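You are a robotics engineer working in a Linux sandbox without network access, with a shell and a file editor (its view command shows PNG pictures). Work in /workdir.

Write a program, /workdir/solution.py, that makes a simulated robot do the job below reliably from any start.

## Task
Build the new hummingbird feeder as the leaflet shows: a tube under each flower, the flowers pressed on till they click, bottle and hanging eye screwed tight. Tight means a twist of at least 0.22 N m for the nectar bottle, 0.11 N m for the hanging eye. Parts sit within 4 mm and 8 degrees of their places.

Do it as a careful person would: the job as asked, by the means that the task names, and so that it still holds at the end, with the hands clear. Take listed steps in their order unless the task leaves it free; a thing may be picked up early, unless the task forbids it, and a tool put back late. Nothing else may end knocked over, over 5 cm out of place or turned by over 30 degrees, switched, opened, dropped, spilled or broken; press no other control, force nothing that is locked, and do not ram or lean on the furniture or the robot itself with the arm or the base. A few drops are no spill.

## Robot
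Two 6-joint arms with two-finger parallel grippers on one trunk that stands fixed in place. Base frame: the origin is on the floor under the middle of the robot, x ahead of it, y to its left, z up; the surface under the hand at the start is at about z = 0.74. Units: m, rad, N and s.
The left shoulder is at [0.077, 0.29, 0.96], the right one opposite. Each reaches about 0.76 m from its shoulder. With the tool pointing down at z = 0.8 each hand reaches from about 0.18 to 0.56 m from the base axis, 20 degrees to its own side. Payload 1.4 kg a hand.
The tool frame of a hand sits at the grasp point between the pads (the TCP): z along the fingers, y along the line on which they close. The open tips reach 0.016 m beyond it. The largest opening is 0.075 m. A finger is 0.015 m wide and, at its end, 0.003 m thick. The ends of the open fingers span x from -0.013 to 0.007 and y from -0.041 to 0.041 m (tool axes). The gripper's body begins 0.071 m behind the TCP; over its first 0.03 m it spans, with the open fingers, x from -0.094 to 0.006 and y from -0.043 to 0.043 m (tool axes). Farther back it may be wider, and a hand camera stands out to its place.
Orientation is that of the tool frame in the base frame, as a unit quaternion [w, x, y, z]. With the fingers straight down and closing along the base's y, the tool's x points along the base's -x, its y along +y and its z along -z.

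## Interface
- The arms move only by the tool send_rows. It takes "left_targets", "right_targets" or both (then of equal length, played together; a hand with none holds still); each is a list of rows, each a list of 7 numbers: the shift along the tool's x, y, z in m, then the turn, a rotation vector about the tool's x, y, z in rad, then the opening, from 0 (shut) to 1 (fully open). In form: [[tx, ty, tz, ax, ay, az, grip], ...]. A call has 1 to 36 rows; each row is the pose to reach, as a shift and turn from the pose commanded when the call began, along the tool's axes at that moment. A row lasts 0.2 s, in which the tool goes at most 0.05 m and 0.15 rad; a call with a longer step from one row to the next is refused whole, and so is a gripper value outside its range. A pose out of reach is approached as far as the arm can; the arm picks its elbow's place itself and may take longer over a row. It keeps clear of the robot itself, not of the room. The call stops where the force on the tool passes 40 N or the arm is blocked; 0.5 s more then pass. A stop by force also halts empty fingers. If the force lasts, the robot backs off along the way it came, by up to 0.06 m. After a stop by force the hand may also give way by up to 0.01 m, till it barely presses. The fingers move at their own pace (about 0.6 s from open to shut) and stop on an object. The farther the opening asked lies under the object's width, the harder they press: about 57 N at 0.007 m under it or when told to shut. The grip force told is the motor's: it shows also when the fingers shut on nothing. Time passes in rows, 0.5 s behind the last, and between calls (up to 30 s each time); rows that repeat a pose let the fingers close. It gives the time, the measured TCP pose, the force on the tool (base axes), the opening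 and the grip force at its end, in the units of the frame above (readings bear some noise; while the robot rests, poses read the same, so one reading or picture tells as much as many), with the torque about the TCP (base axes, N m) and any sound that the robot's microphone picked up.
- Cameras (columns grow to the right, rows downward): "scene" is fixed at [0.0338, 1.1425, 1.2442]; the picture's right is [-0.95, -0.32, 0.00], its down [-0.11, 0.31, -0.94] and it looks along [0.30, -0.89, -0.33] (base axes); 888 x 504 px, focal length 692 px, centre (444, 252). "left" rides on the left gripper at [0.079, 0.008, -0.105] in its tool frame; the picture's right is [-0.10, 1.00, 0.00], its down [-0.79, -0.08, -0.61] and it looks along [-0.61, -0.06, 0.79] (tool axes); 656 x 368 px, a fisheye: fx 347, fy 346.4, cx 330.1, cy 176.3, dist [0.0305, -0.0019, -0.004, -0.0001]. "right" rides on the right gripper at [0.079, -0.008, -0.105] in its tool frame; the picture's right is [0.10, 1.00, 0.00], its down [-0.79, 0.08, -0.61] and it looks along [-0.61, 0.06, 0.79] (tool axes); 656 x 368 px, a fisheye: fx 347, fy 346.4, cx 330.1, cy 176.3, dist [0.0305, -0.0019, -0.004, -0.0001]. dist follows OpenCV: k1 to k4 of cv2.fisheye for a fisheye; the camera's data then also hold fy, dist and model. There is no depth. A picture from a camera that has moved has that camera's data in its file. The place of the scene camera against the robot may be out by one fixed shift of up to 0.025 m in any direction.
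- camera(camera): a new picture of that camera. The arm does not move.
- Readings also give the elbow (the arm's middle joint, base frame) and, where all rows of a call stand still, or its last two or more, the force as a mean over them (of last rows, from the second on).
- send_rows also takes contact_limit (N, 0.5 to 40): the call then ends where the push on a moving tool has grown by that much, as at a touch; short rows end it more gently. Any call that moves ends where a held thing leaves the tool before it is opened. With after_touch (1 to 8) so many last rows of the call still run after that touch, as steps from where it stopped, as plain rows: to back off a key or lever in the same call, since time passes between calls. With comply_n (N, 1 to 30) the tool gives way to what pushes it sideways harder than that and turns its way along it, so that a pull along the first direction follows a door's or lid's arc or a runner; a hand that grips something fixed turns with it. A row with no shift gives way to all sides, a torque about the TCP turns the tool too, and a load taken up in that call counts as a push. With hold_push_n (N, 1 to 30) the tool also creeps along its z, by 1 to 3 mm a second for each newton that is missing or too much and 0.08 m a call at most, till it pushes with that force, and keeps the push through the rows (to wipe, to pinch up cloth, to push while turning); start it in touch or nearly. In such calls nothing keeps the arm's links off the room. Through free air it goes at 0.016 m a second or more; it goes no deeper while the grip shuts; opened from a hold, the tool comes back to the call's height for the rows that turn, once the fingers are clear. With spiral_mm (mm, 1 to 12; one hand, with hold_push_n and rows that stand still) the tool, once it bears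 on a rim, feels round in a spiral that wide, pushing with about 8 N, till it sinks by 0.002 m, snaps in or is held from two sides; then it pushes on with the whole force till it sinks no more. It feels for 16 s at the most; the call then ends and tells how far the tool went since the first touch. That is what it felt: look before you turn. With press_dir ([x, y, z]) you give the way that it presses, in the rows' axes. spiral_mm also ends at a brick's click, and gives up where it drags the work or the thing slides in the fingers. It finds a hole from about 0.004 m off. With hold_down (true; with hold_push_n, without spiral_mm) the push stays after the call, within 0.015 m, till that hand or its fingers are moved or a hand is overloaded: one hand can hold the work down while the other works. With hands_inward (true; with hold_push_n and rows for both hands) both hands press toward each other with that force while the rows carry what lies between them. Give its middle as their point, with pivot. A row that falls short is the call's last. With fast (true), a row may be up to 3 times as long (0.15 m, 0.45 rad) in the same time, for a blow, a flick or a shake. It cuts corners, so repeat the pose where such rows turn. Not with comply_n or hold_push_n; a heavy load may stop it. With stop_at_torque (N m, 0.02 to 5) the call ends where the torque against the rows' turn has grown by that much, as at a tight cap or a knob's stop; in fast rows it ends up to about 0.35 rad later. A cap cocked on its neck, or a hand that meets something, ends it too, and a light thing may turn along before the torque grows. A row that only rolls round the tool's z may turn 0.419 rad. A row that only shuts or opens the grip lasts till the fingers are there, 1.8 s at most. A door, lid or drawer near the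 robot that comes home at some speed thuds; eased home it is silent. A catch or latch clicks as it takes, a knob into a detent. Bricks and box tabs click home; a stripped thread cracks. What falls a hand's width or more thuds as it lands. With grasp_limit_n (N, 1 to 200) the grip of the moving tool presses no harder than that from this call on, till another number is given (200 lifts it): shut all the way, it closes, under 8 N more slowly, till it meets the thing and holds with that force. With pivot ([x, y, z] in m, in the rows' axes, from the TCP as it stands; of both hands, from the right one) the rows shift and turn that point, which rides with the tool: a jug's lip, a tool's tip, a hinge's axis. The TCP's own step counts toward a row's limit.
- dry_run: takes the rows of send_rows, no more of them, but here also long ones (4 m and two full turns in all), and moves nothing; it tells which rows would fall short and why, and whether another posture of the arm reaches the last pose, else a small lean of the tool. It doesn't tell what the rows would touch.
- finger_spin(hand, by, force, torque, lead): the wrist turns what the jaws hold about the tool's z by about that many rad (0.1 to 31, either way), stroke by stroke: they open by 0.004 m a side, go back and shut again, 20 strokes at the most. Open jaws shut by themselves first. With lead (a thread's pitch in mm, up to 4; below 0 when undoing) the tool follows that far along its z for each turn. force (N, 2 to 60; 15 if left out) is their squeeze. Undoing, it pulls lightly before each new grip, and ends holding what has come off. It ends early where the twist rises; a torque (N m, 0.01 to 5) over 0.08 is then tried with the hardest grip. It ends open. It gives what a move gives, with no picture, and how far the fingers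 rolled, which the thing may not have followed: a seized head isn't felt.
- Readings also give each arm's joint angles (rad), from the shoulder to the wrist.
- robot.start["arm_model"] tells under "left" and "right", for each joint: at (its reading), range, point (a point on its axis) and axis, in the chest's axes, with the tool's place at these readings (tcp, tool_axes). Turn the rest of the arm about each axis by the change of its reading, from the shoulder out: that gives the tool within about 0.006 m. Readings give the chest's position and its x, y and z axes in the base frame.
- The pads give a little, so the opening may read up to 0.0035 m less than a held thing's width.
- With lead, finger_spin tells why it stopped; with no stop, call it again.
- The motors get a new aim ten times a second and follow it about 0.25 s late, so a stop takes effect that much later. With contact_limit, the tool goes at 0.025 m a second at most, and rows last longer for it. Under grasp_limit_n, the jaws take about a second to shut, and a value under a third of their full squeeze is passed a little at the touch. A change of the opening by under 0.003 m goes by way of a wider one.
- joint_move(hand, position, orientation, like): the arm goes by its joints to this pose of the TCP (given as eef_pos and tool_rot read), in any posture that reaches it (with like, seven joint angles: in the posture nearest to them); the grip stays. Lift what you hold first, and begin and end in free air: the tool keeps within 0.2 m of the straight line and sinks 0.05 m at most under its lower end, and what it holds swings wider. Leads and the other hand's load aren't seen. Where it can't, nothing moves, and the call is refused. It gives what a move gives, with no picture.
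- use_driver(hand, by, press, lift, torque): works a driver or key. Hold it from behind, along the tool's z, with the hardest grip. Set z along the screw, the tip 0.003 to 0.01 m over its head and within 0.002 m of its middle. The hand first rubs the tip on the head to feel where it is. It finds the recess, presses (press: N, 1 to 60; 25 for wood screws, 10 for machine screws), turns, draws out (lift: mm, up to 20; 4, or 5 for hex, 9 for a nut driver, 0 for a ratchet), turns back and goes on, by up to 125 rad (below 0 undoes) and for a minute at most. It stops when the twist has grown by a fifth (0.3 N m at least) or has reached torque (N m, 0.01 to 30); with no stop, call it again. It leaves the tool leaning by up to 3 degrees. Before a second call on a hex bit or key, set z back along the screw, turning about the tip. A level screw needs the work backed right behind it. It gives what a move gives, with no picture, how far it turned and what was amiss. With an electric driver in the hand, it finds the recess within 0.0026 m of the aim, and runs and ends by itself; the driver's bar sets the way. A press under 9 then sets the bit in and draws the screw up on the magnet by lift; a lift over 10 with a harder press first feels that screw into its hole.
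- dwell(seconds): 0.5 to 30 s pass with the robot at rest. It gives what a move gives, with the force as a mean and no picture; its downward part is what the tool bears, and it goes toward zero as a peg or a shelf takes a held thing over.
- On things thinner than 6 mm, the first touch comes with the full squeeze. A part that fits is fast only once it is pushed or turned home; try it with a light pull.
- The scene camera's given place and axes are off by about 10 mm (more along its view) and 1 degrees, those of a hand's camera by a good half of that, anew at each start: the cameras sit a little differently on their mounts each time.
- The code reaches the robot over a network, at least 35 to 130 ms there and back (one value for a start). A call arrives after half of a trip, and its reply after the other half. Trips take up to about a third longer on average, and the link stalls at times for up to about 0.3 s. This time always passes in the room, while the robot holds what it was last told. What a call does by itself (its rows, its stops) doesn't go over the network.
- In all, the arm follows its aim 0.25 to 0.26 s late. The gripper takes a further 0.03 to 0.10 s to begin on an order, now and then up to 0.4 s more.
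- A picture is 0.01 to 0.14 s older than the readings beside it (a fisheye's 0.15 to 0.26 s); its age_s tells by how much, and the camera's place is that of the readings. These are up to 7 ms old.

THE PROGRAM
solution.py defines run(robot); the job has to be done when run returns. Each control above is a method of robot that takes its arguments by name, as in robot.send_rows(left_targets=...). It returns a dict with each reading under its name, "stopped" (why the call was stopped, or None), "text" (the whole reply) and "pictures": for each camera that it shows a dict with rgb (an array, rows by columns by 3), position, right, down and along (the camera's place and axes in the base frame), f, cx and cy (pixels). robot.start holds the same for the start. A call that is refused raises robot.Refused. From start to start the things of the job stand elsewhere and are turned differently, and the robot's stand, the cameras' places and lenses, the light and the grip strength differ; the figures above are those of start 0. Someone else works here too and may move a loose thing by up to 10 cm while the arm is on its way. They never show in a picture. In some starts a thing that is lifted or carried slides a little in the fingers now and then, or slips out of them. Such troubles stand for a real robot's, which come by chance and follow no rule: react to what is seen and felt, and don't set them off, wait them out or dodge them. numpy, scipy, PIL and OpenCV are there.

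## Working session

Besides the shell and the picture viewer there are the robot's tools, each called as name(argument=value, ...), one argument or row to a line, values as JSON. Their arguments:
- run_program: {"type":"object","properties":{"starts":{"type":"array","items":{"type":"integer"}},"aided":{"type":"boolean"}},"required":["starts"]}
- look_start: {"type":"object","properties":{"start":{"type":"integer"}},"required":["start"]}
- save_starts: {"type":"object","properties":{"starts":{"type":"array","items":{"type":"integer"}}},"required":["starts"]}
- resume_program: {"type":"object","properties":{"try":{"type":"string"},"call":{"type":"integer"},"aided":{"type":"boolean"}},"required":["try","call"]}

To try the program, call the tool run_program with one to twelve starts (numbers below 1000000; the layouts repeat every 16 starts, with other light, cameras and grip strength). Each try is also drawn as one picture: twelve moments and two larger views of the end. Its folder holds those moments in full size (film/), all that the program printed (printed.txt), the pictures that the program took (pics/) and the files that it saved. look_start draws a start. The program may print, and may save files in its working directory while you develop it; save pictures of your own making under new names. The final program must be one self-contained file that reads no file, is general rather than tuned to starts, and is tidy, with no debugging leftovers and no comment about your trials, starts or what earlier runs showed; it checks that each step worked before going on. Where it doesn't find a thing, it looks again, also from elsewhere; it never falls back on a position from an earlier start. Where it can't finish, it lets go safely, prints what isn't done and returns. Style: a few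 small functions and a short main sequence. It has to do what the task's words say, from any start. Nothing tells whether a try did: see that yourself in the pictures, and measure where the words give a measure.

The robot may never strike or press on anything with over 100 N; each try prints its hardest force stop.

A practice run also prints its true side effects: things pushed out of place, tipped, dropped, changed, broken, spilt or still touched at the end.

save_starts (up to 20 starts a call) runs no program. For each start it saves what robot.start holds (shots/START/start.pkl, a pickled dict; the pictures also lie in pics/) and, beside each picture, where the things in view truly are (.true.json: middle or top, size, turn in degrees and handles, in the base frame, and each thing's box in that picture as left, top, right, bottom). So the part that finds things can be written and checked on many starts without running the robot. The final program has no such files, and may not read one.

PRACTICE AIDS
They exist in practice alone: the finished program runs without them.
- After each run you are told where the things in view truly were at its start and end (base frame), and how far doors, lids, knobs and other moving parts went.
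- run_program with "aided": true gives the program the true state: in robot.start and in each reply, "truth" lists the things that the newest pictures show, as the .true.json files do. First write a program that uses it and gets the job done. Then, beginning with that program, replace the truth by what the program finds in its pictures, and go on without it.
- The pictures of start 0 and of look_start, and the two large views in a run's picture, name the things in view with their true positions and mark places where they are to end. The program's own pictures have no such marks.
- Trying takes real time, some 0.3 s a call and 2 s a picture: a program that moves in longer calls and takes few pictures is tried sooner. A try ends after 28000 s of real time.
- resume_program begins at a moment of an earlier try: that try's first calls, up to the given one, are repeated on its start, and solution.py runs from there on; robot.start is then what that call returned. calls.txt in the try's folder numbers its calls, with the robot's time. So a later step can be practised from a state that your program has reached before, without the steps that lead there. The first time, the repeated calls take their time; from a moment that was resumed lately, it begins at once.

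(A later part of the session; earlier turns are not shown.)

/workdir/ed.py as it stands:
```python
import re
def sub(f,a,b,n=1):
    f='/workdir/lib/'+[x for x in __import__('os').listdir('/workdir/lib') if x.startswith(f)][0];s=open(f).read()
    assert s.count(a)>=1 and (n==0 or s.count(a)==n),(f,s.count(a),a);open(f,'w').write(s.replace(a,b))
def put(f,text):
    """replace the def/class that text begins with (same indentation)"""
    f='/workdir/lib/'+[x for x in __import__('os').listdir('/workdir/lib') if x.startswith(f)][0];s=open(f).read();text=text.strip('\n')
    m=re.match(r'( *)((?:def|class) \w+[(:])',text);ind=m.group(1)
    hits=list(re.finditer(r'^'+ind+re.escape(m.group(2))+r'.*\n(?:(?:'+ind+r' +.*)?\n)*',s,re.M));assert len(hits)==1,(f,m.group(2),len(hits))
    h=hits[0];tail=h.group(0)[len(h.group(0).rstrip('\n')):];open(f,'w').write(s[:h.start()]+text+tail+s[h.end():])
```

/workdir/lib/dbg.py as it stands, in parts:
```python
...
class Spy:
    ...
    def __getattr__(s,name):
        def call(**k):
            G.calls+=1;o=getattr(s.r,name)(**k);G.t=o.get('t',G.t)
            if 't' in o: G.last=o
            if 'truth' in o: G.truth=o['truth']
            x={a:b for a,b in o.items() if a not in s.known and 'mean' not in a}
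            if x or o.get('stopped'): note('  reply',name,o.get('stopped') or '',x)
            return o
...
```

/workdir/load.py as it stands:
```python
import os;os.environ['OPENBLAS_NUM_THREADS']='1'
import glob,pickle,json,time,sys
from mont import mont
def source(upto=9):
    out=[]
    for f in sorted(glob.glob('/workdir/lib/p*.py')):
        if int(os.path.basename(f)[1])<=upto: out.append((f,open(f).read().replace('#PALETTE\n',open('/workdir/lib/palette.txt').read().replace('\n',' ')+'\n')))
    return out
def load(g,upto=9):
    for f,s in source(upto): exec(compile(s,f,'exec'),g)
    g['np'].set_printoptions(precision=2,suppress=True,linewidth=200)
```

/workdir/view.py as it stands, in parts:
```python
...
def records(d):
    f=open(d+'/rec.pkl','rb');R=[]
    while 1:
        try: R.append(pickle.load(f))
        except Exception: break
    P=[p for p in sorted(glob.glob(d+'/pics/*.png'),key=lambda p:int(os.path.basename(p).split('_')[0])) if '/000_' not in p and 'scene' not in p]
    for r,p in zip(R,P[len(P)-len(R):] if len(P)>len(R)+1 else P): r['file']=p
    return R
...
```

```bash
cd /workdir && cat runs/010_start21/log.txt; cat runs/010_start21/printed.txt; head -30 runs/010_start21/calls.txt; ls runs/010_start21
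```

```text
1 t6   reply send_rows  {"right joints allow a turn about the tool's z of": [3.665, -0.524]}
2 t6   reply camera  {'taken': ''}
3 t11   reply send_rows  {"left joints allow a turn about the tool's z of": [1.222, -3.142]}
4 t11   reply camera  {'taken': ''}
5 t15   reply send_rows  {"left joints allow a turn about the tool's z of": [2.094, -1.92]}
6 t15   reply camera  {'taken': ''}
7 t21   reply send_rows  {"left joints allow a turn about the tool's z of": [3.491, -0.698]}
8 t21   reply camera  {'taken': ''}
9 t26   reply send_rows  {"left joints allow a turn about the tool's z of": [1.92, -2.269]}
10 t26   reply camera  {'taken': ''}
11 t30   reply send_rows  {"left joints allow a turn about the tool's z of": [0.524, -3.84]}
12 t30   reply camera  {'taken': ''}
13 t35   reply send_rows  {"right joints allow a turn about the tool's z of": [2.094, -1.92]}
14 t35   reply camera  {'taken': ''}
15 t40   reply send_rows  {"right joints allow a turn about the tool's z of": [0.698, -3.491]}
16 t40   reply camera  {'taken': ''}
17 t46   reply send_rows  {"right joints allow a turn about the tool's z of": [1.92, -2.269]}
18 t46   reply camera  {'taken': ''}
19 t50   reply send_rows  {"right joints allow a turn about the tool's z of": [2.967, -1.222]}
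20 t50   reply camera  {'taken': ''}
20 t50 basin(390 -141 772 l0 h20 c2) cover(503 116 750 l0 h56 c2) bottle(576 -388 808 l0 h-3 c2) ring(335 351 743 l0 h0 c2) rack(320 146 749 l0 h180 c2) board(543 -395 745 l0 h14 c2) flower(443 -347 749 l0 h19 c2) eye(515 -462 760 l0 h58 c2) tube(369 176 756 l0 h3 c2) tube(376 67 756 l0 h0 c2) tube(453 290 756 l0 h0 c2) perch(306 -386 765 l0 h93 c2) perch(303 -341 765 l0 h93 c2) perch(300 -295 765 l0 h93 c2) perch(308 -432 765 l0 h93 c2) perch(310 -478 765 l0 h93 c2) rack(306 -387 749 l0 h3 c2) flower(380 -377 749 l0 h-20 c2) flower(431 -534 749 l0 h21 c2) flower(561 -48 749 l0 h-3 c2) tube(248 -74 756 l0 h0 c2) tube(271 184 756 l0 h-2 c2) flower(236 -501 749 l0 h-6 c2) moat(705 155 753 l0 h2 c2)
20 t50 PICK cover(503 116 750 l0 h56 c2) left tilt 21 w 37.6 open 59.6
21 t58   reply send_rows  {"right joints allow a turn about the tool's z of": [3.665, -0.698]}
22 t63   reply send_rows  {"left joints allow a turn about the tool's z of": [2.094, -2.094]}
23 t63   reply camera  {'taken': ''}
24 t65   reply send_rows  {"left joints allow a turn about the tool's z of": [2.094, -2.094]}
25 t66   reply send_rows  {"left joints allow a turn about the tool's z of": [2.094, -2.094]}
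26 t66   reply camera  {'taken': ''}
27 t68   reply send_rows  {"left joints allow a turn about the tool's z of": [2.094, -2.094]}
28 t68   reply camera  {'taken': ''}
29 t69   reply send_rows  {"left joints allow a turn about the tool's z of": [2.094, -2.094]}
30 t70   reply send_rows  {"left joints allow a turn about the tool's z of": [2.094, -2.094]}
31 t73   reply send_rows  {"left joints allow a turn about the tool's z of": [2.094, -2.094]}
32 t73   reply camera  {'taken': ''}
32 t73   held w 36.8 [5.1 0.0 22.8] lean 38.8 q0.79
33 t77   reply send_rows  {"left joints allow a turn about the tool's z of": [1.92, -2.094]}
34 t77   reply camera  {'taken': ''}
35 t79   reply send_rows  {"left joints allow a turn about the tool's z of": [1.92, -2.094]}
36 t79   reply camera  {'taken': ''}
37 t80   reply send_rows  {"left joints allow a turn about the tool's z of": [1.92, -2.094]}
38 t81   reply send_rows  {"left joints allow a turn about the tool's z of": [1.92, -2.094]}
39 t82   reply send_rows  {"left joints allow a turn about the tool's z of": [1.92, -2.094]}
40 t82   reply camera  {'taken': ''}
41 t84   reply send_rows  {"left joints allow a turn about the tool's z of": [1.92, -2.094]}
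41 t84 dip 0.5
42 t86   reply send_rows  {"left joints allow a turn about the tool's z of": [1.92, -2.094]}
42 t86 enter 14.2
43 t88   reply send_rows  {"left joints allow a turn about the tool's z of": [1.92, -2.094]}
43 t88 seated [-0.1 -0.4 1.7]
44 t90   reply send_rows  {"left joints allow a turn about the tool's z of": [1.92, -2.094]}
45 t92   reply send_rows  {"left joints allow a turn about the tool's z of": [1.92, -2.094]}
46 t92   reply camera  {'taken': ''}
46 t92 after [0.7 0.1 0.4] True
46 t92 PICK tube(370 175 756 l0 h3 c2) left tilt 14 w 14.3 open 36.3
47 t98   reply send_rows  {"left joints allow a turn about the tool's z of": [2.269, -1.92]}
48 t98   reply camera  {'taken': ''}
49 t100   reply send_rows  {"left joints allow a turn about the tool's z of": [2.269, -1.92]}
50 t100   reply camera  {'taken': ''}
51 t102   reply send_rows  {"left joints allow a turn about the tool's z of": [2.269, -1.92]}
52 t102   reply camera  {'taken': ''}
53 t103   reply send_rows  {"left joints allow a turn about the tool's z of": [2.269, -1.92]}
54 t104   reply send_rows  {"left joints allow a turn about the tool's z of": [2.269, -1.92]}
55 t104   reply send_rows  {"left joints allow a turn about the tool's z of": [2.269, -1.92]}
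56 t106   reply send_rows  {"left joints allow a turn about the tool's z of": [2.269, -1.92]}
57 t107   reply send_rows  {"left joints allow a turn about the tool's z of": [2.269, -1.92]}
58 t109   reply send_rows  {"left joints allow a turn about the tool's z of": [2.269, -1.92]}
59 t109   reply camera  {'taken': ''}
59 t109   held w 12.9 [5.7 -0.2 33.7] lean 5.6 q0.87
60 t114   reply send_rows  {"left joints allow a turn about the tool's z of": [1.92, -2.269]}
61 t114   reply camera  {'taken': ''}
62 t116   reply send_rows  {"left joints allow a turn about the tool's z of": [1.92, -2.094]}
63 t116   reply camera  {'taken': ''}
64 t118   reply send_rows  {"left joints allow a turn about the tool's z of": [1.92, -2.269]}
65 t119   reply send_rows  {"left joints allow a turn about the tool's z of": [1.92, -2.269]}
66 t121   reply send_rows  {"left joints allow a turn about the tool's z of": [1.92, -2.269]}
67 t122   reply send_rows  {"left joints allow a turn about the tool's z of": [1.92, -2.094]}
68 t123   reply send_rows  {"left joints allow a turn about the tool's z of": [1.92, -2.269]}
69 t125   reply send_rows  {"left joints allow a turn about the tool's z of": [1.92, -2.094]}
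70 t126   reply send_rows  {"left joints allow a turn about the tool's z of": [1.92, -2.269]}
71 t127   reply send_rows  {"left joints allow a turn about the tool's z of": [1.92, -2.269]}
72 t128   reply send_rows  {"left joints allow a turn about the tool's z of": [1.92, -2.269]}
73 t128   reply send_rows  {"left joints allow a turn about the tool's z of": [1.92, -2.269]}
74 t130   reply send_rows  {"left joints allow a turn about the tool's z of": [1.92, -2.269]}
75 t130   reply send_rows  {"left joints allow a turn about the tool's z of": [1.92, -2.269]}
76 t130   reply camera  {'taken': ''}
77 t132   reply send_rows  {"left joints allow a turn about the tool's z of": [1.92, -2.269]}
78 t133   reply send_rows  {"left joints allow a turn about the tool's z of": [1.92, -2.269]}
79 t134   reply send_rows  {"left joints allow a turn about the tool's z of": [1.92, -2.269]}
80 t135   reply send_rows  {"left joints allow a turn about the tool's z of": [1.92, -2.269]}
81 t136   reply send_rows  {"left joints allow a turn about the tool's z of": [1.92, -2.269]}
82 t137   reply send_rows  {"left joints allow a turn about the tool's z of": [1.92, -2.094]}
83 t138   reply send_rows  {"left joints allow a turn about the tool's z of": [1.92, -2.094]}
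84 t139   reply send_rows  {"left joints allow a turn about the tool's z of": [1.92, -2.269]}
85 t139   reply camera  {'taken': ''}
86 t140   reply send_rows  {"left joints allow a turn about the tool's z of": [1.92, -2.269]}
87 t140   reply camera  {'taken': ''}
88 t142   reply send_rows  {"left joints allow a turn about the tool's z of": [1.92, -2.269]}
88 t142 dip -1.9
89 t144   reply send_rows  {"left joints allow a turn about the tool's z of": [1.92, -2.269]}
89 t144 enter 9.4
90 t146   reply send_rows  {"left joints allow a turn about the tool's z of": [1.92, -2.269]}
90 t146 seated [1.5 0.1 7.3]
91 t147   reply send_rows  {"left joints allow a turn about the tool's z of": [1.92, -2.269]}
92 t149   reply send_rows  {"left joints allow a turn about the tool's z of": [1.92, -2.269]}
93 t149   reply camera  {'taken': ''}
93 t149 after [0.3 0.6 -2.4] True
93 t149 PICK tube(377 67 756 l0 h0 c2) right tilt 7 w 14.3 open 36.3
94 t158   reply send_rows  {"left joints allow a turn about the tool's z of": [0.524, -3.665]}
95 t164   reply send_rows  {"right joints allow a turn about the tool's z of": [1.92, -2.269]}
96 t164   reply camera  {'taken': ''}
97 t166   reply send_rows  {"right joints allow a turn about the tool's z of": [1.92, -2.269]}
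98 t166   reply camera  {'taken': ''}
99 t168   reply send_rows  {"right joints allow a turn about the tool's z of": [1.92, -2.269]}
100 t168   reply camera  {'taken': ''}
101 t169   reply send_rows  {"right joints allow a turn about the tool's z of": [1.92, -2.269]}
102 t170   reply send_rows  {"right joints allow a turn about the tool's z of": [1.92, -2.269]}
103 t173   reply send_rows  {"right joints allow a turn about the tool's z of": [1.92, -2.094]}
104 t173   reply camera  {'taken': ''}
104 t173   held w 12.4 [2.6 0.2 36.5] lean 22.0 q0.75
105 t178   reply send_rows  {"right joints allow a turn about the tool's z of": [2.094, -2.094]}
106 t178   reply camera  {'taken': ''}
107 t180   reply send_rows  {"right joints allow a turn about the tool's z of": [2.094, -2.094]}
108 t180   reply camera  {'taken': ''}
109 t181   reply send_rows  {"right joints allow a turn about the tool's z of": [2.094, -2.094]}
110 t182   reply send_rows  {"right joints allow a turn about the tool's z of": [2.094, -2.094]}
111 t183   reply send_rows  {"right joints allow a turn about the tool's z of": [2.094, -2.094]}
112 t184   reply send_rows  {"right joints allow a turn about the tool's z of": [2.094, -2.094]}
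113 t185   reply send_rows  {"right joints allow a turn about the tool's z of": [2.094, -2.094]}
114 t186   reply send_rows  {"right joints allow a turn about the tool's z of": [2.094, -2.094]}
115 t186   reply camera  {'taken': ''}
116 t187   reply send_rows  {"right joints allow a turn about the tool's z of": [2.094, -2.094]}
117 t188   reply send_rows  {"right joints allow a turn about the tool's z of": [2.094, -2.094]}
118 t189   reply send_rows  {"right joints allow a turn about the tool's z of": [2.094, -2.094]}
119 t190   reply send_rows  {"right joints allow a turn about the tool's z of": [2.094, -2.094]}
120 t191   reply send_rows  {"right joints allow a turn about the tool's z of": [2.094, -2.094]}
121 t192   reply send_rows  {"right joints allow a turn about the tool's z of": [2.094, -2.094]}
122 t193   reply send_rows  {"right joints allow a turn about the tool's z of": [2.094, -2.094]}
123 t194   reply send_rows  {"right joints allow a turn about the tool's z of": [2.094, -2.094]}
124 t195   reply send_rows  {"right joints allow a turn about the tool's z of": [2.094, -2.094]}
125 t196   reply send_rows  {"right joints allow a turn about the tool's z of": [2.094, -2.094]}
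126 t197   reply send_rows  {"right joints allow a turn about the tool's z of": [2.094, -2.094]}
127 t197   reply camera  {'taken': ''}
128 t198   reply send_rows  {"right joints allow a turn about the tool's z of": [2.094, -2.094]}
129 t200   reply send_rows  {"right joints allow a turn about the tool's z of": [2.094, -2.094]}
130 t200   reply send_rows  {"right joints allow a turn about the tool's z of": [2.094, -2.094]}
131 t202   reply send_rows  {"right joints allow a turn about the tool's z of": [2.094, -2.094]}
132 t202   reply send_rows  {"right joints allow a turn about the tool's z of": [2.094, -2.094]}
133 t203   reply send_rows  {"right joints allow a turn about the tool's z of": [2.094, -2.094]}
134 t203   reply camera  {'taken': ''}
135 t205   reply send_rows  {"right joints allow a turn about the tool's z of": [2.094, -2.094]}
135 t205 dip -1.2
136 t207   reply send_rows  {"right joints allow a turn about the tool's z of": [2.094, -2.094]}
136 t207 enter 8.0
137 t209   reply send_rows  {"right joints allow a turn about the tool's z of": [2.094, -2.094]}
137 t209 seated [0.9 0.0 1.3]
138 t210   reply send_rows  {"right joints allow a turn about the tool's z of": [2.094, -2.094]}
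139 t212   reply send_rows  {"right joints allow a turn about the tool's z of": [2.094, -2.094]}
140 t212   reply camera  {'taken': ''}
140 t212 after [-0.0 0.5 -1.7] True
140 t212 PICK flower(442 -347 749 l0 h19 c2) right tilt 7 w 30.0 open 52.0
141 t216   reply send_rows  {"right joints allow a turn about the tool's z of": [2.094, -2.094]}
142 t216   reply camera  {'taken': ''}
143 t218   reply send_rows  {"right joints allow a turn about the tool's z of": [2.094, -2.094]}
144 t218   reply camera  {'taken': ''}
145 t220   reply send_rows  {"right joints allow a turn about the tool's z of": [2.094, -2.094]}
146 t221   reply send_rows  {"right joints allow a turn about the tool's z of": [2.094, -2.094]}
147 t222   reply send_rows  {"right joints allow a turn about the tool's z of": [2.094, -1.92]}
148 t222   reply camera  {'taken': ''}
149 t223   reply send_rows  {"right joints allow a turn about the tool's z of": [2.094, -2.094]}
150 t224   reply send_rows  {"right joints allow a turn about the tool's z of": [2.094, -2.094]}
151 t226   reply send_rows  {"right joints allow a turn about the tool's z of": [2.094, -2.094]}
152 t228   reply send_rows  {"right joints allow a turn about the tool's z of": [2.094, -1.92]}
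153 t228   reply camera  {'taken': ''}
153 t228   held w 28.4 [1.5 -0.1 22.1] lean 22.0 q0.90
154 t232   reply send_rows  {"right joints allow a turn about the tool's z of": [2.269, -1.745]}
155 t232   reply camera  {'taken': ''}
156 t233   reply send_rows  {"right joints allow a turn about the tool's z of": [2.269, -1.92]}
157 t233   reply camera  {'taken': ''}
158 t235   reply send_rows  {"right joints allow a turn about the tool's z of": [2.269, -1.92]}
159 t236   reply send_rows  {"right joints allow a turn about the tool's z of": [2.269, -1.92]}
160 t237   reply send_rows  {"right joints allow a turn about the tool's z of": [2.269, -1.92]}
161 t238   reply send_rows  {"right joints allow a turn about the tool's z of": [2.269, -1.92]}
162 t239   reply send_rows  {"right joints allow a turn about the tool's z of": [2.269, -1.92]}
163 t240   reply send_rows  {"right joints allow a turn about the tool's z of": [2.269, -1.92]}
164 t241   reply send_rows  {"right joints allow a turn about the tool's z of": [2.269, -1.92]}
165 t241   reply camera  {'taken': ''}
166 t242   reply send_rows  {"right joints allow a turn about the tool's z of": [2.269, -1.92]}
167 t243   reply send_rows  {"right joints allow a turn about the tool's z of": [2.269, -1.92]}
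168 t244   reply send_rows  {"right joints allow a turn about the tool's z of": [2.269, -1.92]}
169 t244   reply camera  {'taken': ''}
170 t246   reply send_rows  {"right joints allow a turn about the tool's z of": [2.269, -1.92]}
170 t246 dip 0.1
171 t248   reply send_rows  {"right joints allow a turn about the tool's z of": [2.269, -1.92], 'heard': 'snap'}
171 t248 enter 8.1
172 t250   reply send_rows  {"right joints allow a turn about the tool's z of": [2.269, -1.92]}
172 t250 seated [0.0 -0.0 2.8]
173 t250   reply send_rows  {"right joints allow a turn about the tool's z of": [2.269, -1.92]}
174 t253   reply send_rows  {"right joints allow a turn about the tool's z of": [2.269, -1.92]}
175 t253   reply camera  {'taken': ''}
175 t253 after [-0.4 -0.4 3.6] True
175 t253 PICK perch(306 -386 765 l0 h93 c2) right tilt 7 w 7.7 open 29.7
176 t257   reply send_rows  {"right joints allow a turn about the tool's z of": [2.443, -1.745]}
177 t257   reply camera  {'taken': ''}
178 t259   reply send_rows  {"right joints allow a turn about the tool's z of": [2.443, -1.745]}
179 t261   reply send_rows  {"right joints allow a turn about the tool's z of": [2.443, -1.745]}
180 t261   reply camera  {'taken': ''}
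181 t262   reply send_rows  {"right joints allow a turn about the tool's z of": [2.443, -1.745]}
182 t264   reply send_rows  {"right joints allow a turn about the tool's z of": [2.443, -1.745]}
183 t265   reply send_rows  {"right joints allow a turn about the tool's z of": [2.443, -1.745]}
184 t266   reply send_rows  {"right joints allow a turn about the tool's z of": [2.443, -1.745]}
185 t267   reply send_rows  {"right joints allow a turn about the tool's z of": [2.443, -1.745]}
186 t267   reply camera  {'taken': ''}
187 t268   reply send_rows  {"right joints allow a turn about the tool's z of": [2.443, -1.745]}
188 t269   reply send_rows  {"right joints allow a turn about the tool's z of": [2.443, -1.745]}
189 t272   reply send_rows  {"right joints allow a turn about the tool's z of": [2.443, -1.745]}
190 t272   reply camera  {'taken': ''}
190 t272   held w 6.6 [4.2 -0.1 46.6] lean 23.0 q0.79
191 t276   reply send_rows  {"right joints allow a turn about the tool's z of": [2.443, -1.571]}
192 t276   reply camera  {'taken': ''}
193 t278   reply send_rows  {"right joints allow a turn about the tool's z of": [2.443, -1.571]}
194 t278   reply camera  {'taken': ''}
195 t280   reply send_rows  {"right joints allow a turn about the tool's z of": [2.443, -1.571]}
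196 t281   reply send_rows  {"right joints allow a turn about the tool's z of": [2.443, -1.571]}
197 t282   reply send_rows  {"right joints allow a turn about the tool's z of": [2.443, -1.571]}
198 t282   reply send_rows  {"right joints allow a turn about the tool's z of": [2.443, -1.571]}
199 t282   reply camera  {'taken': ''}
200 t284   reply send_rows  {"right joints allow a turn about the tool's z of": [2.443, -1.571]}
201 t284   reply camera  {'taken': ''}
202 t285   reply send_rows  {"right joints allow a turn about the tool's z of": [2.443, -1.571]}
202 t285 dip 2.2
203 t287   reply send_rows  {"right joints allow a turn about the tool's z of": [2.443, -1.571]}
203 t287 enter 2.1
204 t287   reply camera  {'taken': ''}
205 t288   reply send_rows  {"right joints allow a turn about the tool's z of": [2.443, -1.571]}
206 t288   reply camera  {'taken': ''}
207 t290   reply send_rows  {"right joints allow a turn about the tool's z of": [2.443, -1.571]}
208 t290   reply send_rows  {"right joints allow a turn about the tool's z of": [2.443, -1.571]}
209 t291   reply send_rows  {"right joints allow a turn about the tool's z of": [2.443, -1.571]}
210 t292   reply send_rows  {"right joints allow a turn about the tool's z of": [2.443, -1.571]}
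211 t293   reply send_rows  {"right joints allow a turn about the tool's z of": [2.443, -1.571]}
212 t294   reply send_rows  {"right joints allow a turn about the tool's z of": [2.443, -1.571]}
213 t295   reply send_rows  {"right joints allow a turn about the tool's z of": [2.443, -1.571]}
214 t296   reply send_rows  {"right joints allow a turn about the tool's z of": [2.443, -1.571]}
215 t297   reply send_rows  {"right joints allow a turn about the tool's z of": [2.443, -1.571]}
216 t297   reply camera  {'taken': ''}
217 t298   reply send_rows  {"right joints allow a turn about the tool's z of": [2.443, -1.571]}
218 t299   reply send_rows  {"right joints allow a turn about the tool's z of": [2.443, -1.571]}
219 t300   reply send_rows  {"right joints allow a turn about the tool's z of": [2.443, -1.571]}
220 t301   reply send_rows  {"right joints allow a turn about the tool's z of": [2.443, -1.571]}
221 t302   reply send_rows  {"right joints allow a turn about the tool's z of": [2.443, -1.571]}
222 t302   reply camera  {'taken': ''}
223 t304   reply send_rows  {"right joints allow a turn about the tool's z of": [2.443, -1.571]}
223 t304 dip 0.4
224 t305   reply send_rows  {"right joints allow a turn about the tool's z of": [2.443, -1.571]}
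224 t305 enter 2.4
225 t305   reply camera  {'taken': ''}
226 t307   reply send_rows  {"right joints allow a turn about the tool's z of": [2.443, -1.571]}
227 t307   reply camera  {'taken': ''}
228 t308   reply send_rows  {"right joints allow a turn about the tool's z of": [2.443, -1.571]}
229 t309   reply send_rows  {"right joints allow a turn about the tool's z of": [2.443, -1.571]}
230 t310   reply send_rows  {"right joints allow a turn about the tool's z of": [2.443, -1.571]}
231 t311   reply send_rows  {"right joints allow a turn about the tool's z of": [2.443, -1.571]}
232 t311   reply camera  {'taken': ''}
233 t312   reply send_rows  {"right joints allow a turn about the tool's z of": [2.443, -1.571]}
234 t313   reply send_rows  {"right joints allow a turn about the tool's z of": [2.443, -1.571]}
235 t314   reply send_rows  {"right joints allow a turn about the tool's z of": [2.443, -1.571]}
236 t314   reply camera  {'taken': ''}
237 t316   reply send_rows  {"right joints allow a turn about the tool's z of": [2.443, -1.571]}
237 t316 dip 1.2
238 t317   reply send_rows  {"right joints allow a turn about the tool's z of": [2.443, -1.571]}
238 t317 enter 4.3
239 t319   reply send_rows  {"right joints allow a turn about the tool's z of": [2.443, -1.571]}
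239 t319 seated [0.5 -3.2 -2.0]
240 t320   reply send_rows  {"right joints allow a turn about the tool's z of": [2.443, -1.571]}
241 t323   reply send_rows  {"right joints allow a turn about the tool's z of": [2.443, -1.571]}
242 t323   reply camera  {'taken': ''}
242 t323 after [0.0 -0.6 -0.4] True
242 t323 PICK ring(338 350 743 l0 h0 c2) left tilt 21 w 35.5 open 57.5
243 t328   reply send_rows  {"right joints allow a turn about the tool's z of": [3.665, -0.524]}
244 t332   reply send_rows  {"left joints allow a turn about the tool's z of": [2.269, -2.094]}
245 t332   reply camera  {'taken': ''}
246 t334   reply send_rows  {"left joints allow a turn about the tool's z of": [2.269, -2.094]}
247 t334   reply camera  {'taken': ''}
248 t336   reply send_rows  {"left joints allow a turn about the tool's z of": [2.269, -2.094]}
249 t338   reply send_rows  {"left joints allow a turn about the tool's z of": [2.269, -2.094]}
250 t338   reply camera  {'taken': ''}
251 t339   reply send_rows  {"left joints allow a turn about the tool's z of": [2.269, -2.094]}
252 t340   reply send_rows  {"left joints allow a turn about the tool's z of": [2.269, -2.094]}
253 t341   reply send_rows  {"left joints allow a turn about the tool's z of": [2.269, -2.094]}
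254 t342   reply send_rows  {"left joints allow a turn about the tool's z of": [2.269, -2.094]}
255 t342   reply send_rows  {"left joints allow a turn about the tool's z of": [2.269, -2.094]}
256 t344   reply send_rows  {"left joints allow a turn about the tool's z of": [2.269, -2.094]}
257 t345   reply send_rows  {"left joints allow a turn about the tool's z of": [2.269, -2.094]}
258 t347   reply send_rows  {"left joints allow a turn about the tool's z of": [2.269, -2.094]}
259 t347   reply camera  {'taken': ''}
259 t347   held w 33.4 [4.6 0.1 17.5] lean 19.5 q0.89
260 t354   reply send_rows  {"left joints allow a turn about the tool's z of": [1.92, -2.094]}
261 t354   reply camera  {'taken': ''}
262 t356   reply send_rows  {"left joints allow a turn about the tool's z of": [1.92, -2.094]}
263 t358   reply send_rows  {"left joints allow a turn about the tool's z of": [1.92, -2.094]}
264 t358   reply camera  {'taken': ''}
265 t359   reply send_rows  {"left joints allow a turn about the tool's z of": [1.92, -2.094]}
266 t360   reply send_rows  {"left joints allow a turn about the tool's z of": [1.92, -2.094]}
267 t361   reply send_rows  {"left joints allow a turn about the tool's z of": [1.92, -2.094]}
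268 t362   reply send_rows  {"left joints allow a turn about the tool's z of": [1.92, -2.094]}
269 t363   reply send_rows  {"left joints allow a turn about the tool's z of": [1.92, -2.094]}
270 t364   reply send_rows  {"left joints allow a turn about the tool's z of": [1.92, -2.094]}
271 t365   reply send_rows  {"left joints allow a turn about the tool's z of": [1.92, -2.094]}
272 t366   reply send_rows  {"left joints allow a turn about the tool's z of": [1.92, -2.094]}
273 t367   reply send_rows  {"left joints allow a turn about the tool's z of": [1.92, -2.094]}
274 t368   reply send_rows  {"left joints allow a turn about the tool's z of": [1.92, -2.094]}
275 t369   reply send_rows  {"left joints allow a turn about the tool's z of": [1.92, -2.094]}
276 t370   reply send_rows  {"left joints allow a turn about the tool's z of": [1.92, -2.094]}
277 t370   reply camera  {'taken': ''}
278 t371   reply send_rows  {"left joints allow a turn about the tool's z of": [1.92, -2.094]}
279 t371   reply camera  {'taken': ''}
280 t373   reply send_rows  {"left joints allow a turn about the tool's z of": [1.92, -2.094]}
280 t373 dip -1.9
281 t375   reply send_rows  {"left joints allow a turn about the tool's z of": [1.92, -2.094]}
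281 t375 enter 11.9
282 t376   reply send_rows  {"left joints allow a turn about the tool's z of": [1.92, -2.094]}
282 t376 seated [-0.9 -0.4 1.0]
283 t377   reply send_rows  {"left joints allow a turn about the tool's z of": [1.92, -2.094]}
284 t380   reply send_rows  {"left joints allow a turn about the tool's z of": [1.92, -2.094]}
285 t380   reply camera  {'taken': ''}
285 t380 after [-0.5 -0.2 0.5] True
1 5.9 s send_rows
2 5.9 s camera
3 10.9 s send_rows
4 11.0 s camera
5 15.0 s send_rows
6 15.0 s camera
7 21.2 s send_rows
8 21.3 s camera
9 25.9 s send_rows
10 25.9 s camera
11 30.4 s send_rows
12 30.4 s camera
13 34.9 s send_rows
14 34.9 s camera
15 39.5 s send_rows
16 39.6 s camera
17 45.8 s send_rows
18 45.8 s camera
19 49.8 s send_rows
20 49.9 s camera
21 57.9 s send_rows
22 63.0 s send_rows
23 63.1 s camera
24 64.9 s send_rows
25 65.8 s send_rows
26 65.9 s camera
27 67.8 s send_rows
28 67.8 s camera
29 69.1 s send_rows
30 70.5 s send_rows
calls.txt
film
film.png
log.txt
pics
printed.txt
rec.pkl
solution.py
state_0020_survey.pkl
state_0046_cover.pkl
state_0093_tube.pkl
state_0140_tube.pkl
state_0175_flower.pkl
state_0242_perch.pkl
state_0285_ring.pkl
```

View /workdir/runs/010_start21/film.png

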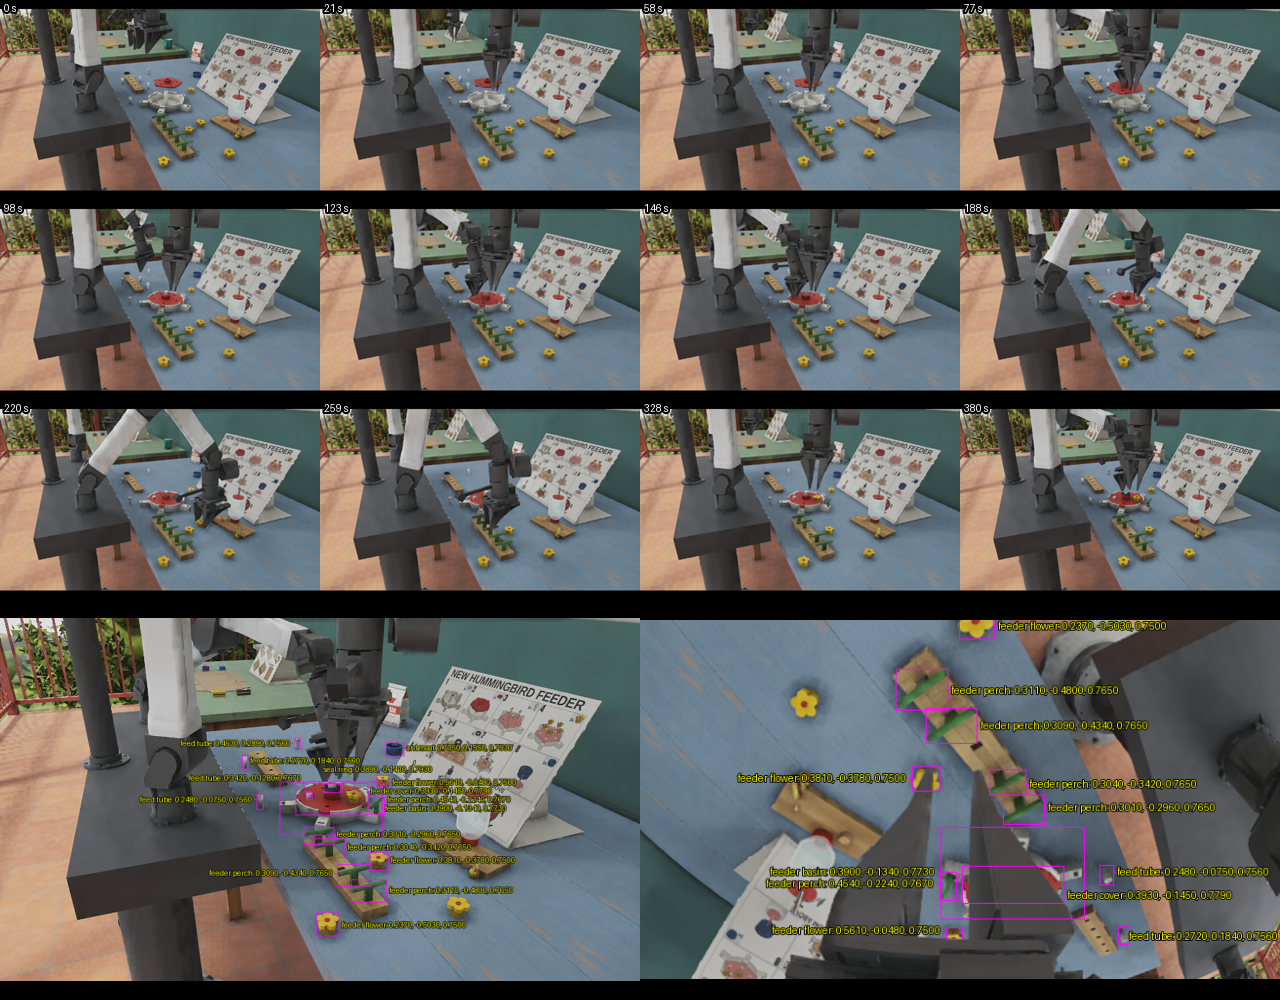

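```bash
cd /workdir && python3 - <<'E'
from ed import *
sub('dbg',"and 'mean' not in a}","and 'mean' not in a and 'allow' not in a and a!='taken'}")
E
python3 view.py 010 3 1.5 170 60 490 330 -- 32 40 46 52 59 87 93 169 175
```

```text
(no output)
```

View /workdir/v/m.png

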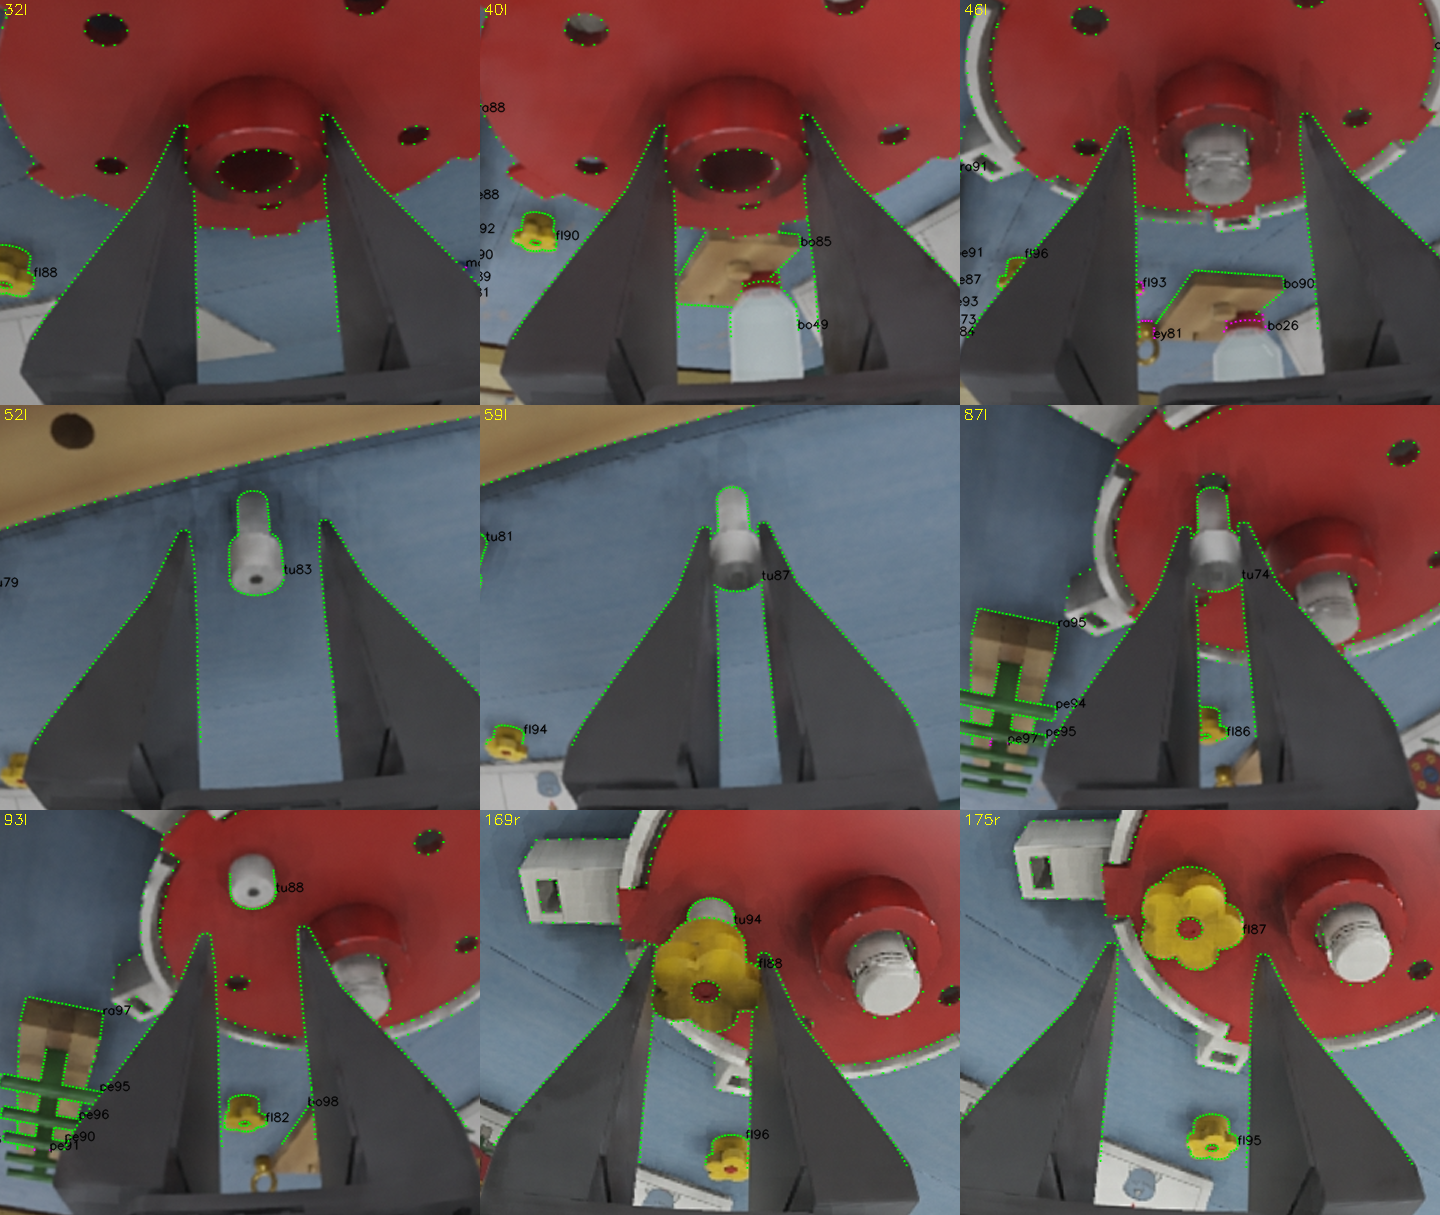

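```bash
cd /workdir && python3 view.py 010 3 2 200 40 460 260 -- 190 201 204 222 225 236 242 279 285; cat > tr.py <<'E'
# tr.py run calls...: truth at calls
from view import *
d=sorted(glob.glob(f'runs/{sys.argv[1]}*'))[0];R=records(d)
for c in sys.argv[2:]:
    r=min(R,key=lambda r:abs(r['call']-int(c)));print(r['call']);t=r['truth']
    print(json.dumps(t)[:3000])
E
python3 tr.py 010 285
```

```text
285
[{"name": "feeder basin", "centre": [0.39, -0.134, 0.773], "size": [0.222, 0.211, 0.065], "yaw": 2.0, "tilt": 0, "foot_top_z": [0.74, 0.805]}, {"name": "feeder cover", "centre": [0.393, -0.145, 0.779], "size": [0.156, 0.15, 0.022], "yaw": -142.0, "tilt": 0, "foot_top_z": [0.768, 0.79]}, {"name": "feed tube", "centre": [0.422, -0.181, 0.767], "size": [0.014, 0.014, 0.032], "yaw": 128.0, "tilt": 0, "foot_top_z": [0.751, 0.783]}, {"name": "feeder perch", "centre": [0.301, -0.296, 0.765], "size": [0.008, 0.056, 0.042], "yaw": -87.0, "tilt": 0, "foot_top_z": [0.744, 0.786]}, {"name": "feed tube", "centre": [0.453, 0.289, 0.756], "size": [0.014, 0.014, 0.032], "yaw": 145.0, "tilt": 0, "foot_top_z": [0.74, 0.772]}, {"name": "feeder perch", "centre": [0.304, -0.342, 0.765], "size": [0.008, 0.056, 0.042], "yaw": -87.0, "tilt": 0, "foot_top_z": [0.744, 0.786]}, {"name": "feed tube", "centre": [0.248, -0.075, 0.756], "size": [0.014, 0.014, 0.032], "yaw": -11.0, "tilt": 0, "foot_top_z": [0.74, 0.772]}, {"name": "feeder perch", "centre": [0.454, -0.224, 0.767], "size": [0.008, 0.056, 0.042], "yaw": -52.0, "tilt": 0, "foot_top_z": [0.746, 0.788]}, {"name": "feed tube", "centre": [0.342, -0.128, 0.767], "size": [0.014, 0.014, 0.032], "yaw": -165.0, "tilt": 0, "foot_top_z": [0.751, 0.783]}, {"name": "feeder perch", "centre": [0.309, -0.434, 0.765], "size": [0.008, 0.056, 0.042], "yaw":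 -87.0, "tilt": 0, "foot_top_z": [0.744, 0.786]}, {"name": "feed tube", "centre": [0.272, 0.184, 0.756], "size": [0.014, 0.014, 0.032], "yaw": 70.0, "tilt": 0, "foot_top_z": [0.74, 0.772]}, {"name": "feeder perch", "centre": [0.311, -0.48, 0.765], "size": [0.008, 0.056, 0.042], "yaw": -87.0, "tilt": 0, "foot_top_z": [0.744, 0.786]}, {"name": "seal ring", "centre": [0.389, -0.141, 0.793], "size": [0.036, 0.034, 0.007], "yaw": -94.0, "tilt": 0, "foot_top_z": [0.79, 0.797]}, {"name": "ant moat", "centre": [0.705, 0.155, 0.753], "size": [0.052, 0.052, 0.027], "yaw": 146.0, "tilt": 0, "foot_top_z": [0.74, 0.767]}, {"name": "feeder flower", "centre": [0.381, -0.378, 0.75], "size": [0.031, 0.029, 0.02], "yaw": -74.0, "tilt": 0, "foot_top_z": [0.74, 0.759]}, {"name": "feeder flower", "centre": [0.561, -0.048, 0.75], "size": [0.031, 0.029, 0.02], "yaw": -130.0, "tilt": 0, "foot_top_z": [0.74, 0.759]}]
```

View /workdir/v/m.png

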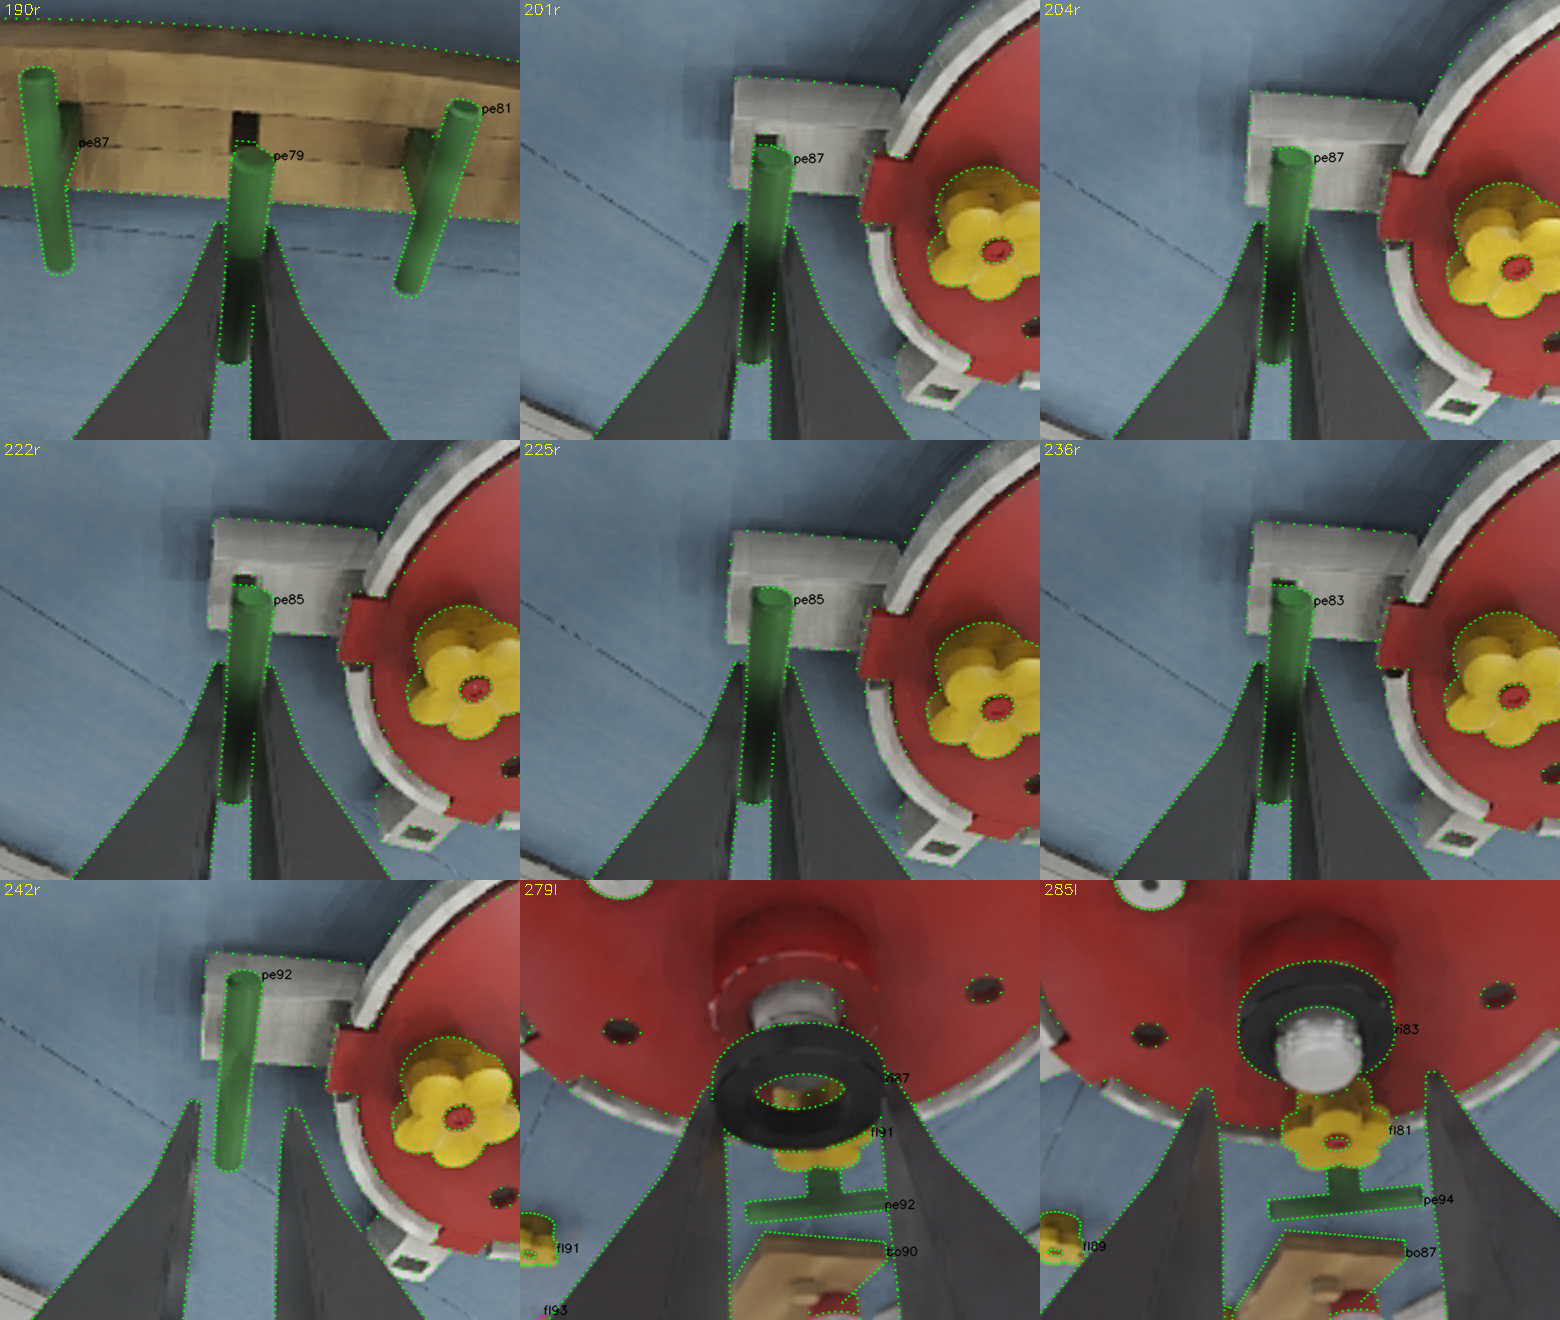

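```bash
cd /workdir && cat shapefit.py | head -70; python3 view.py 010 2 1.2 -- 14 16 142 177
```

```text
from s1 import *
R=pickle.load(open(sys.argv[1] if len(sys.argv)>1 else 'rec.pkl','rb'))
def flower(rs=11,zp=11,zt=18,d=9.5,rp=6.3,rc=4,zc=19):
    a=wrap(np.arange(40)*pi/20,2*pi/5);P=arc(d*np.cos(a)+np.sqrt(np.maximum(rp**2-(d*np.sin(a))**2,.1)),n=40)
    return [loft([SHADE]+[YELLOW]*5+[RED],[(arc(r,n=40),z) for r,z in((0,0),(7.5,0),(rs,0),(rs,zp))]+[(P,zp),(P,zt),(arc(rc,n=40),zc),(P*0,20)])]
def bottle(rc=15,zc=13,rn=14,rb=27,z1=32,z2=92,rt=20,z3=100,rd=19,z4=103,rr=3,z5=140): return [lathe([RED]*3+[GLASS]*4+[RED]*2+[STEEL]*2,[(0,0),(rc,0),(rc,zc),(rn,zc),(rb,z1),(rb,z2),(rt,z3),(rd,z3),(rd,z4),(rr,z4),(rr,z5),(0,z5)])]
def eye(rb=7,zb=12,R=11,r=2.5,zr=28): return [lathe(BRASS,[(0,0),(rb,0),(rb,zb),(0,zb)],n=16),lathe(BRASS,np.vstack([arc(r,n=10),arc(r,n=10)[:2]])+[R,0],at(z=zr)@turn(x=pi/2))]
def rack(w=22,l=116,h=18): return [slab(WOOD,rect(-w,w,l),0,h)]
def board(w=36,l=73,h=10): return [slab(WOOD,rect(-w,w,l),0,h)]
def perch(t=2.5,w=6.15,r=3.85,l=28,z=37): return [slab(GREEN,rect(-t,t,w),0,36),slab(GREEN,arc(r,n=16),-l,l,at(z=z)@turn(x=pi/2))]
for rec in R.values():
    for r in rec: r['pic']=Picture(r['rgb'])
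def fit(f,sel=lambda T:True):
    kind=f.__name__;x0=np.array(f.__defaults__,float);x=x0.copy();B={}
    for s,rec in R.items():
        for r in rec[2:]:
            for k,T,seen,i in r['B']:
                if k==kind and seen and sel(T): B.setdefault((s,i),dict(v=[]))['v'].append(r);B[s,i]['T']=T
    B={k:b for k,b in B.items() if len(b['v'])>2};n=len(x)
    for reach in (6,4,3,2,2):
        M=Mesh(f(*x));dM=[Mesh(f(*(x+e*0.01))).corners-M.corners for e in np.eye(n)];H=np.eye(n)/9;G=(x0-x)/9;res=[]
        a,b_=M.corners[M.edges[:,0]],M.corners[M.edges[:,1]];L2=np.maximum(((b_-a)**2).sum(1),1e-12)
        for (s,i),b in B.items():
            T=b['T'];C=spread(np.hypot(FALLEN if lean(T)>.3 else STANDING,.01),T[:3,3]);h=np.zeros((n+6,n+6));g=np.zeros(n+6);h[n:,n:]=inv(C)
            for r in b['v']:
                V=inv(r['cam']);c,=contours([(M,V@T)],[(MESH[k],V@U) for k,U,_,j in r['B'] if j!=i])
                if len(c.points)<10: continue
                t=np.clip(((c.points[:,None]-a)*(b_-a)).sum(2)/L2,0,1);e=norm(a+t[...,None]*(b_-a)-c.points[:,None],axis=2).argmin(1);t=t[np.arange(len(e)),e][:,None]
                uv=project(apply(V@T,c.points));d=lambda T,P:((project(apply(V@T,P))-uv)*c.normals).sum(1)
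                J=np.array([d(T,c.points+m[M.edges[e,0]]*(1-t)+m[M.edges[e,1]]*t)/0.01 for m in dM]+[d(twisted(T,v*1e-5),c.points)/1e-5 for v in np.eye(6)]).T
                off,ok=r['pic'].edge_offsets(uv,c,reach);w=ok/((reach/3)**2+off**2)/3;h+=J.T@(J*w[:,None]);g+=J.T@(w*off);res+=list(np.where(ok,off,np.nan))
            b['h'],b['g']=h,g;K=h[:n,n:]@inv(h[n:,n:]);H+=h[:n,:n]-K@h[n:,:n];G+=g[:n]-K@g[n:]
        dx=np.linalg.solve(H,G);x+=dx
        for b in B.values(): b['T']=twisted(b['T'],np.linalg.solve(b['h'][n:,n:],b['g'][n:]-b['h'][n:,:n]@dx))
    print(kind,len(B),'found %.2f med %.2f'%(np.mean(~np.isnan(res)),np.nanmedian(np.abs(res))),' '.join('%s=%.1f(%.1f)'%v for v in zip(f.__code__.co_varnames,x,np.sqrt(np.diag(inv(H))))))
if __name__=='__main__':
    for f in (flower,bottle,eye,board,perch): fit(f)
    fit(rack,lambda T:T[1,3]>0);fit(rack,lambda T:T[1,3]<0)
```

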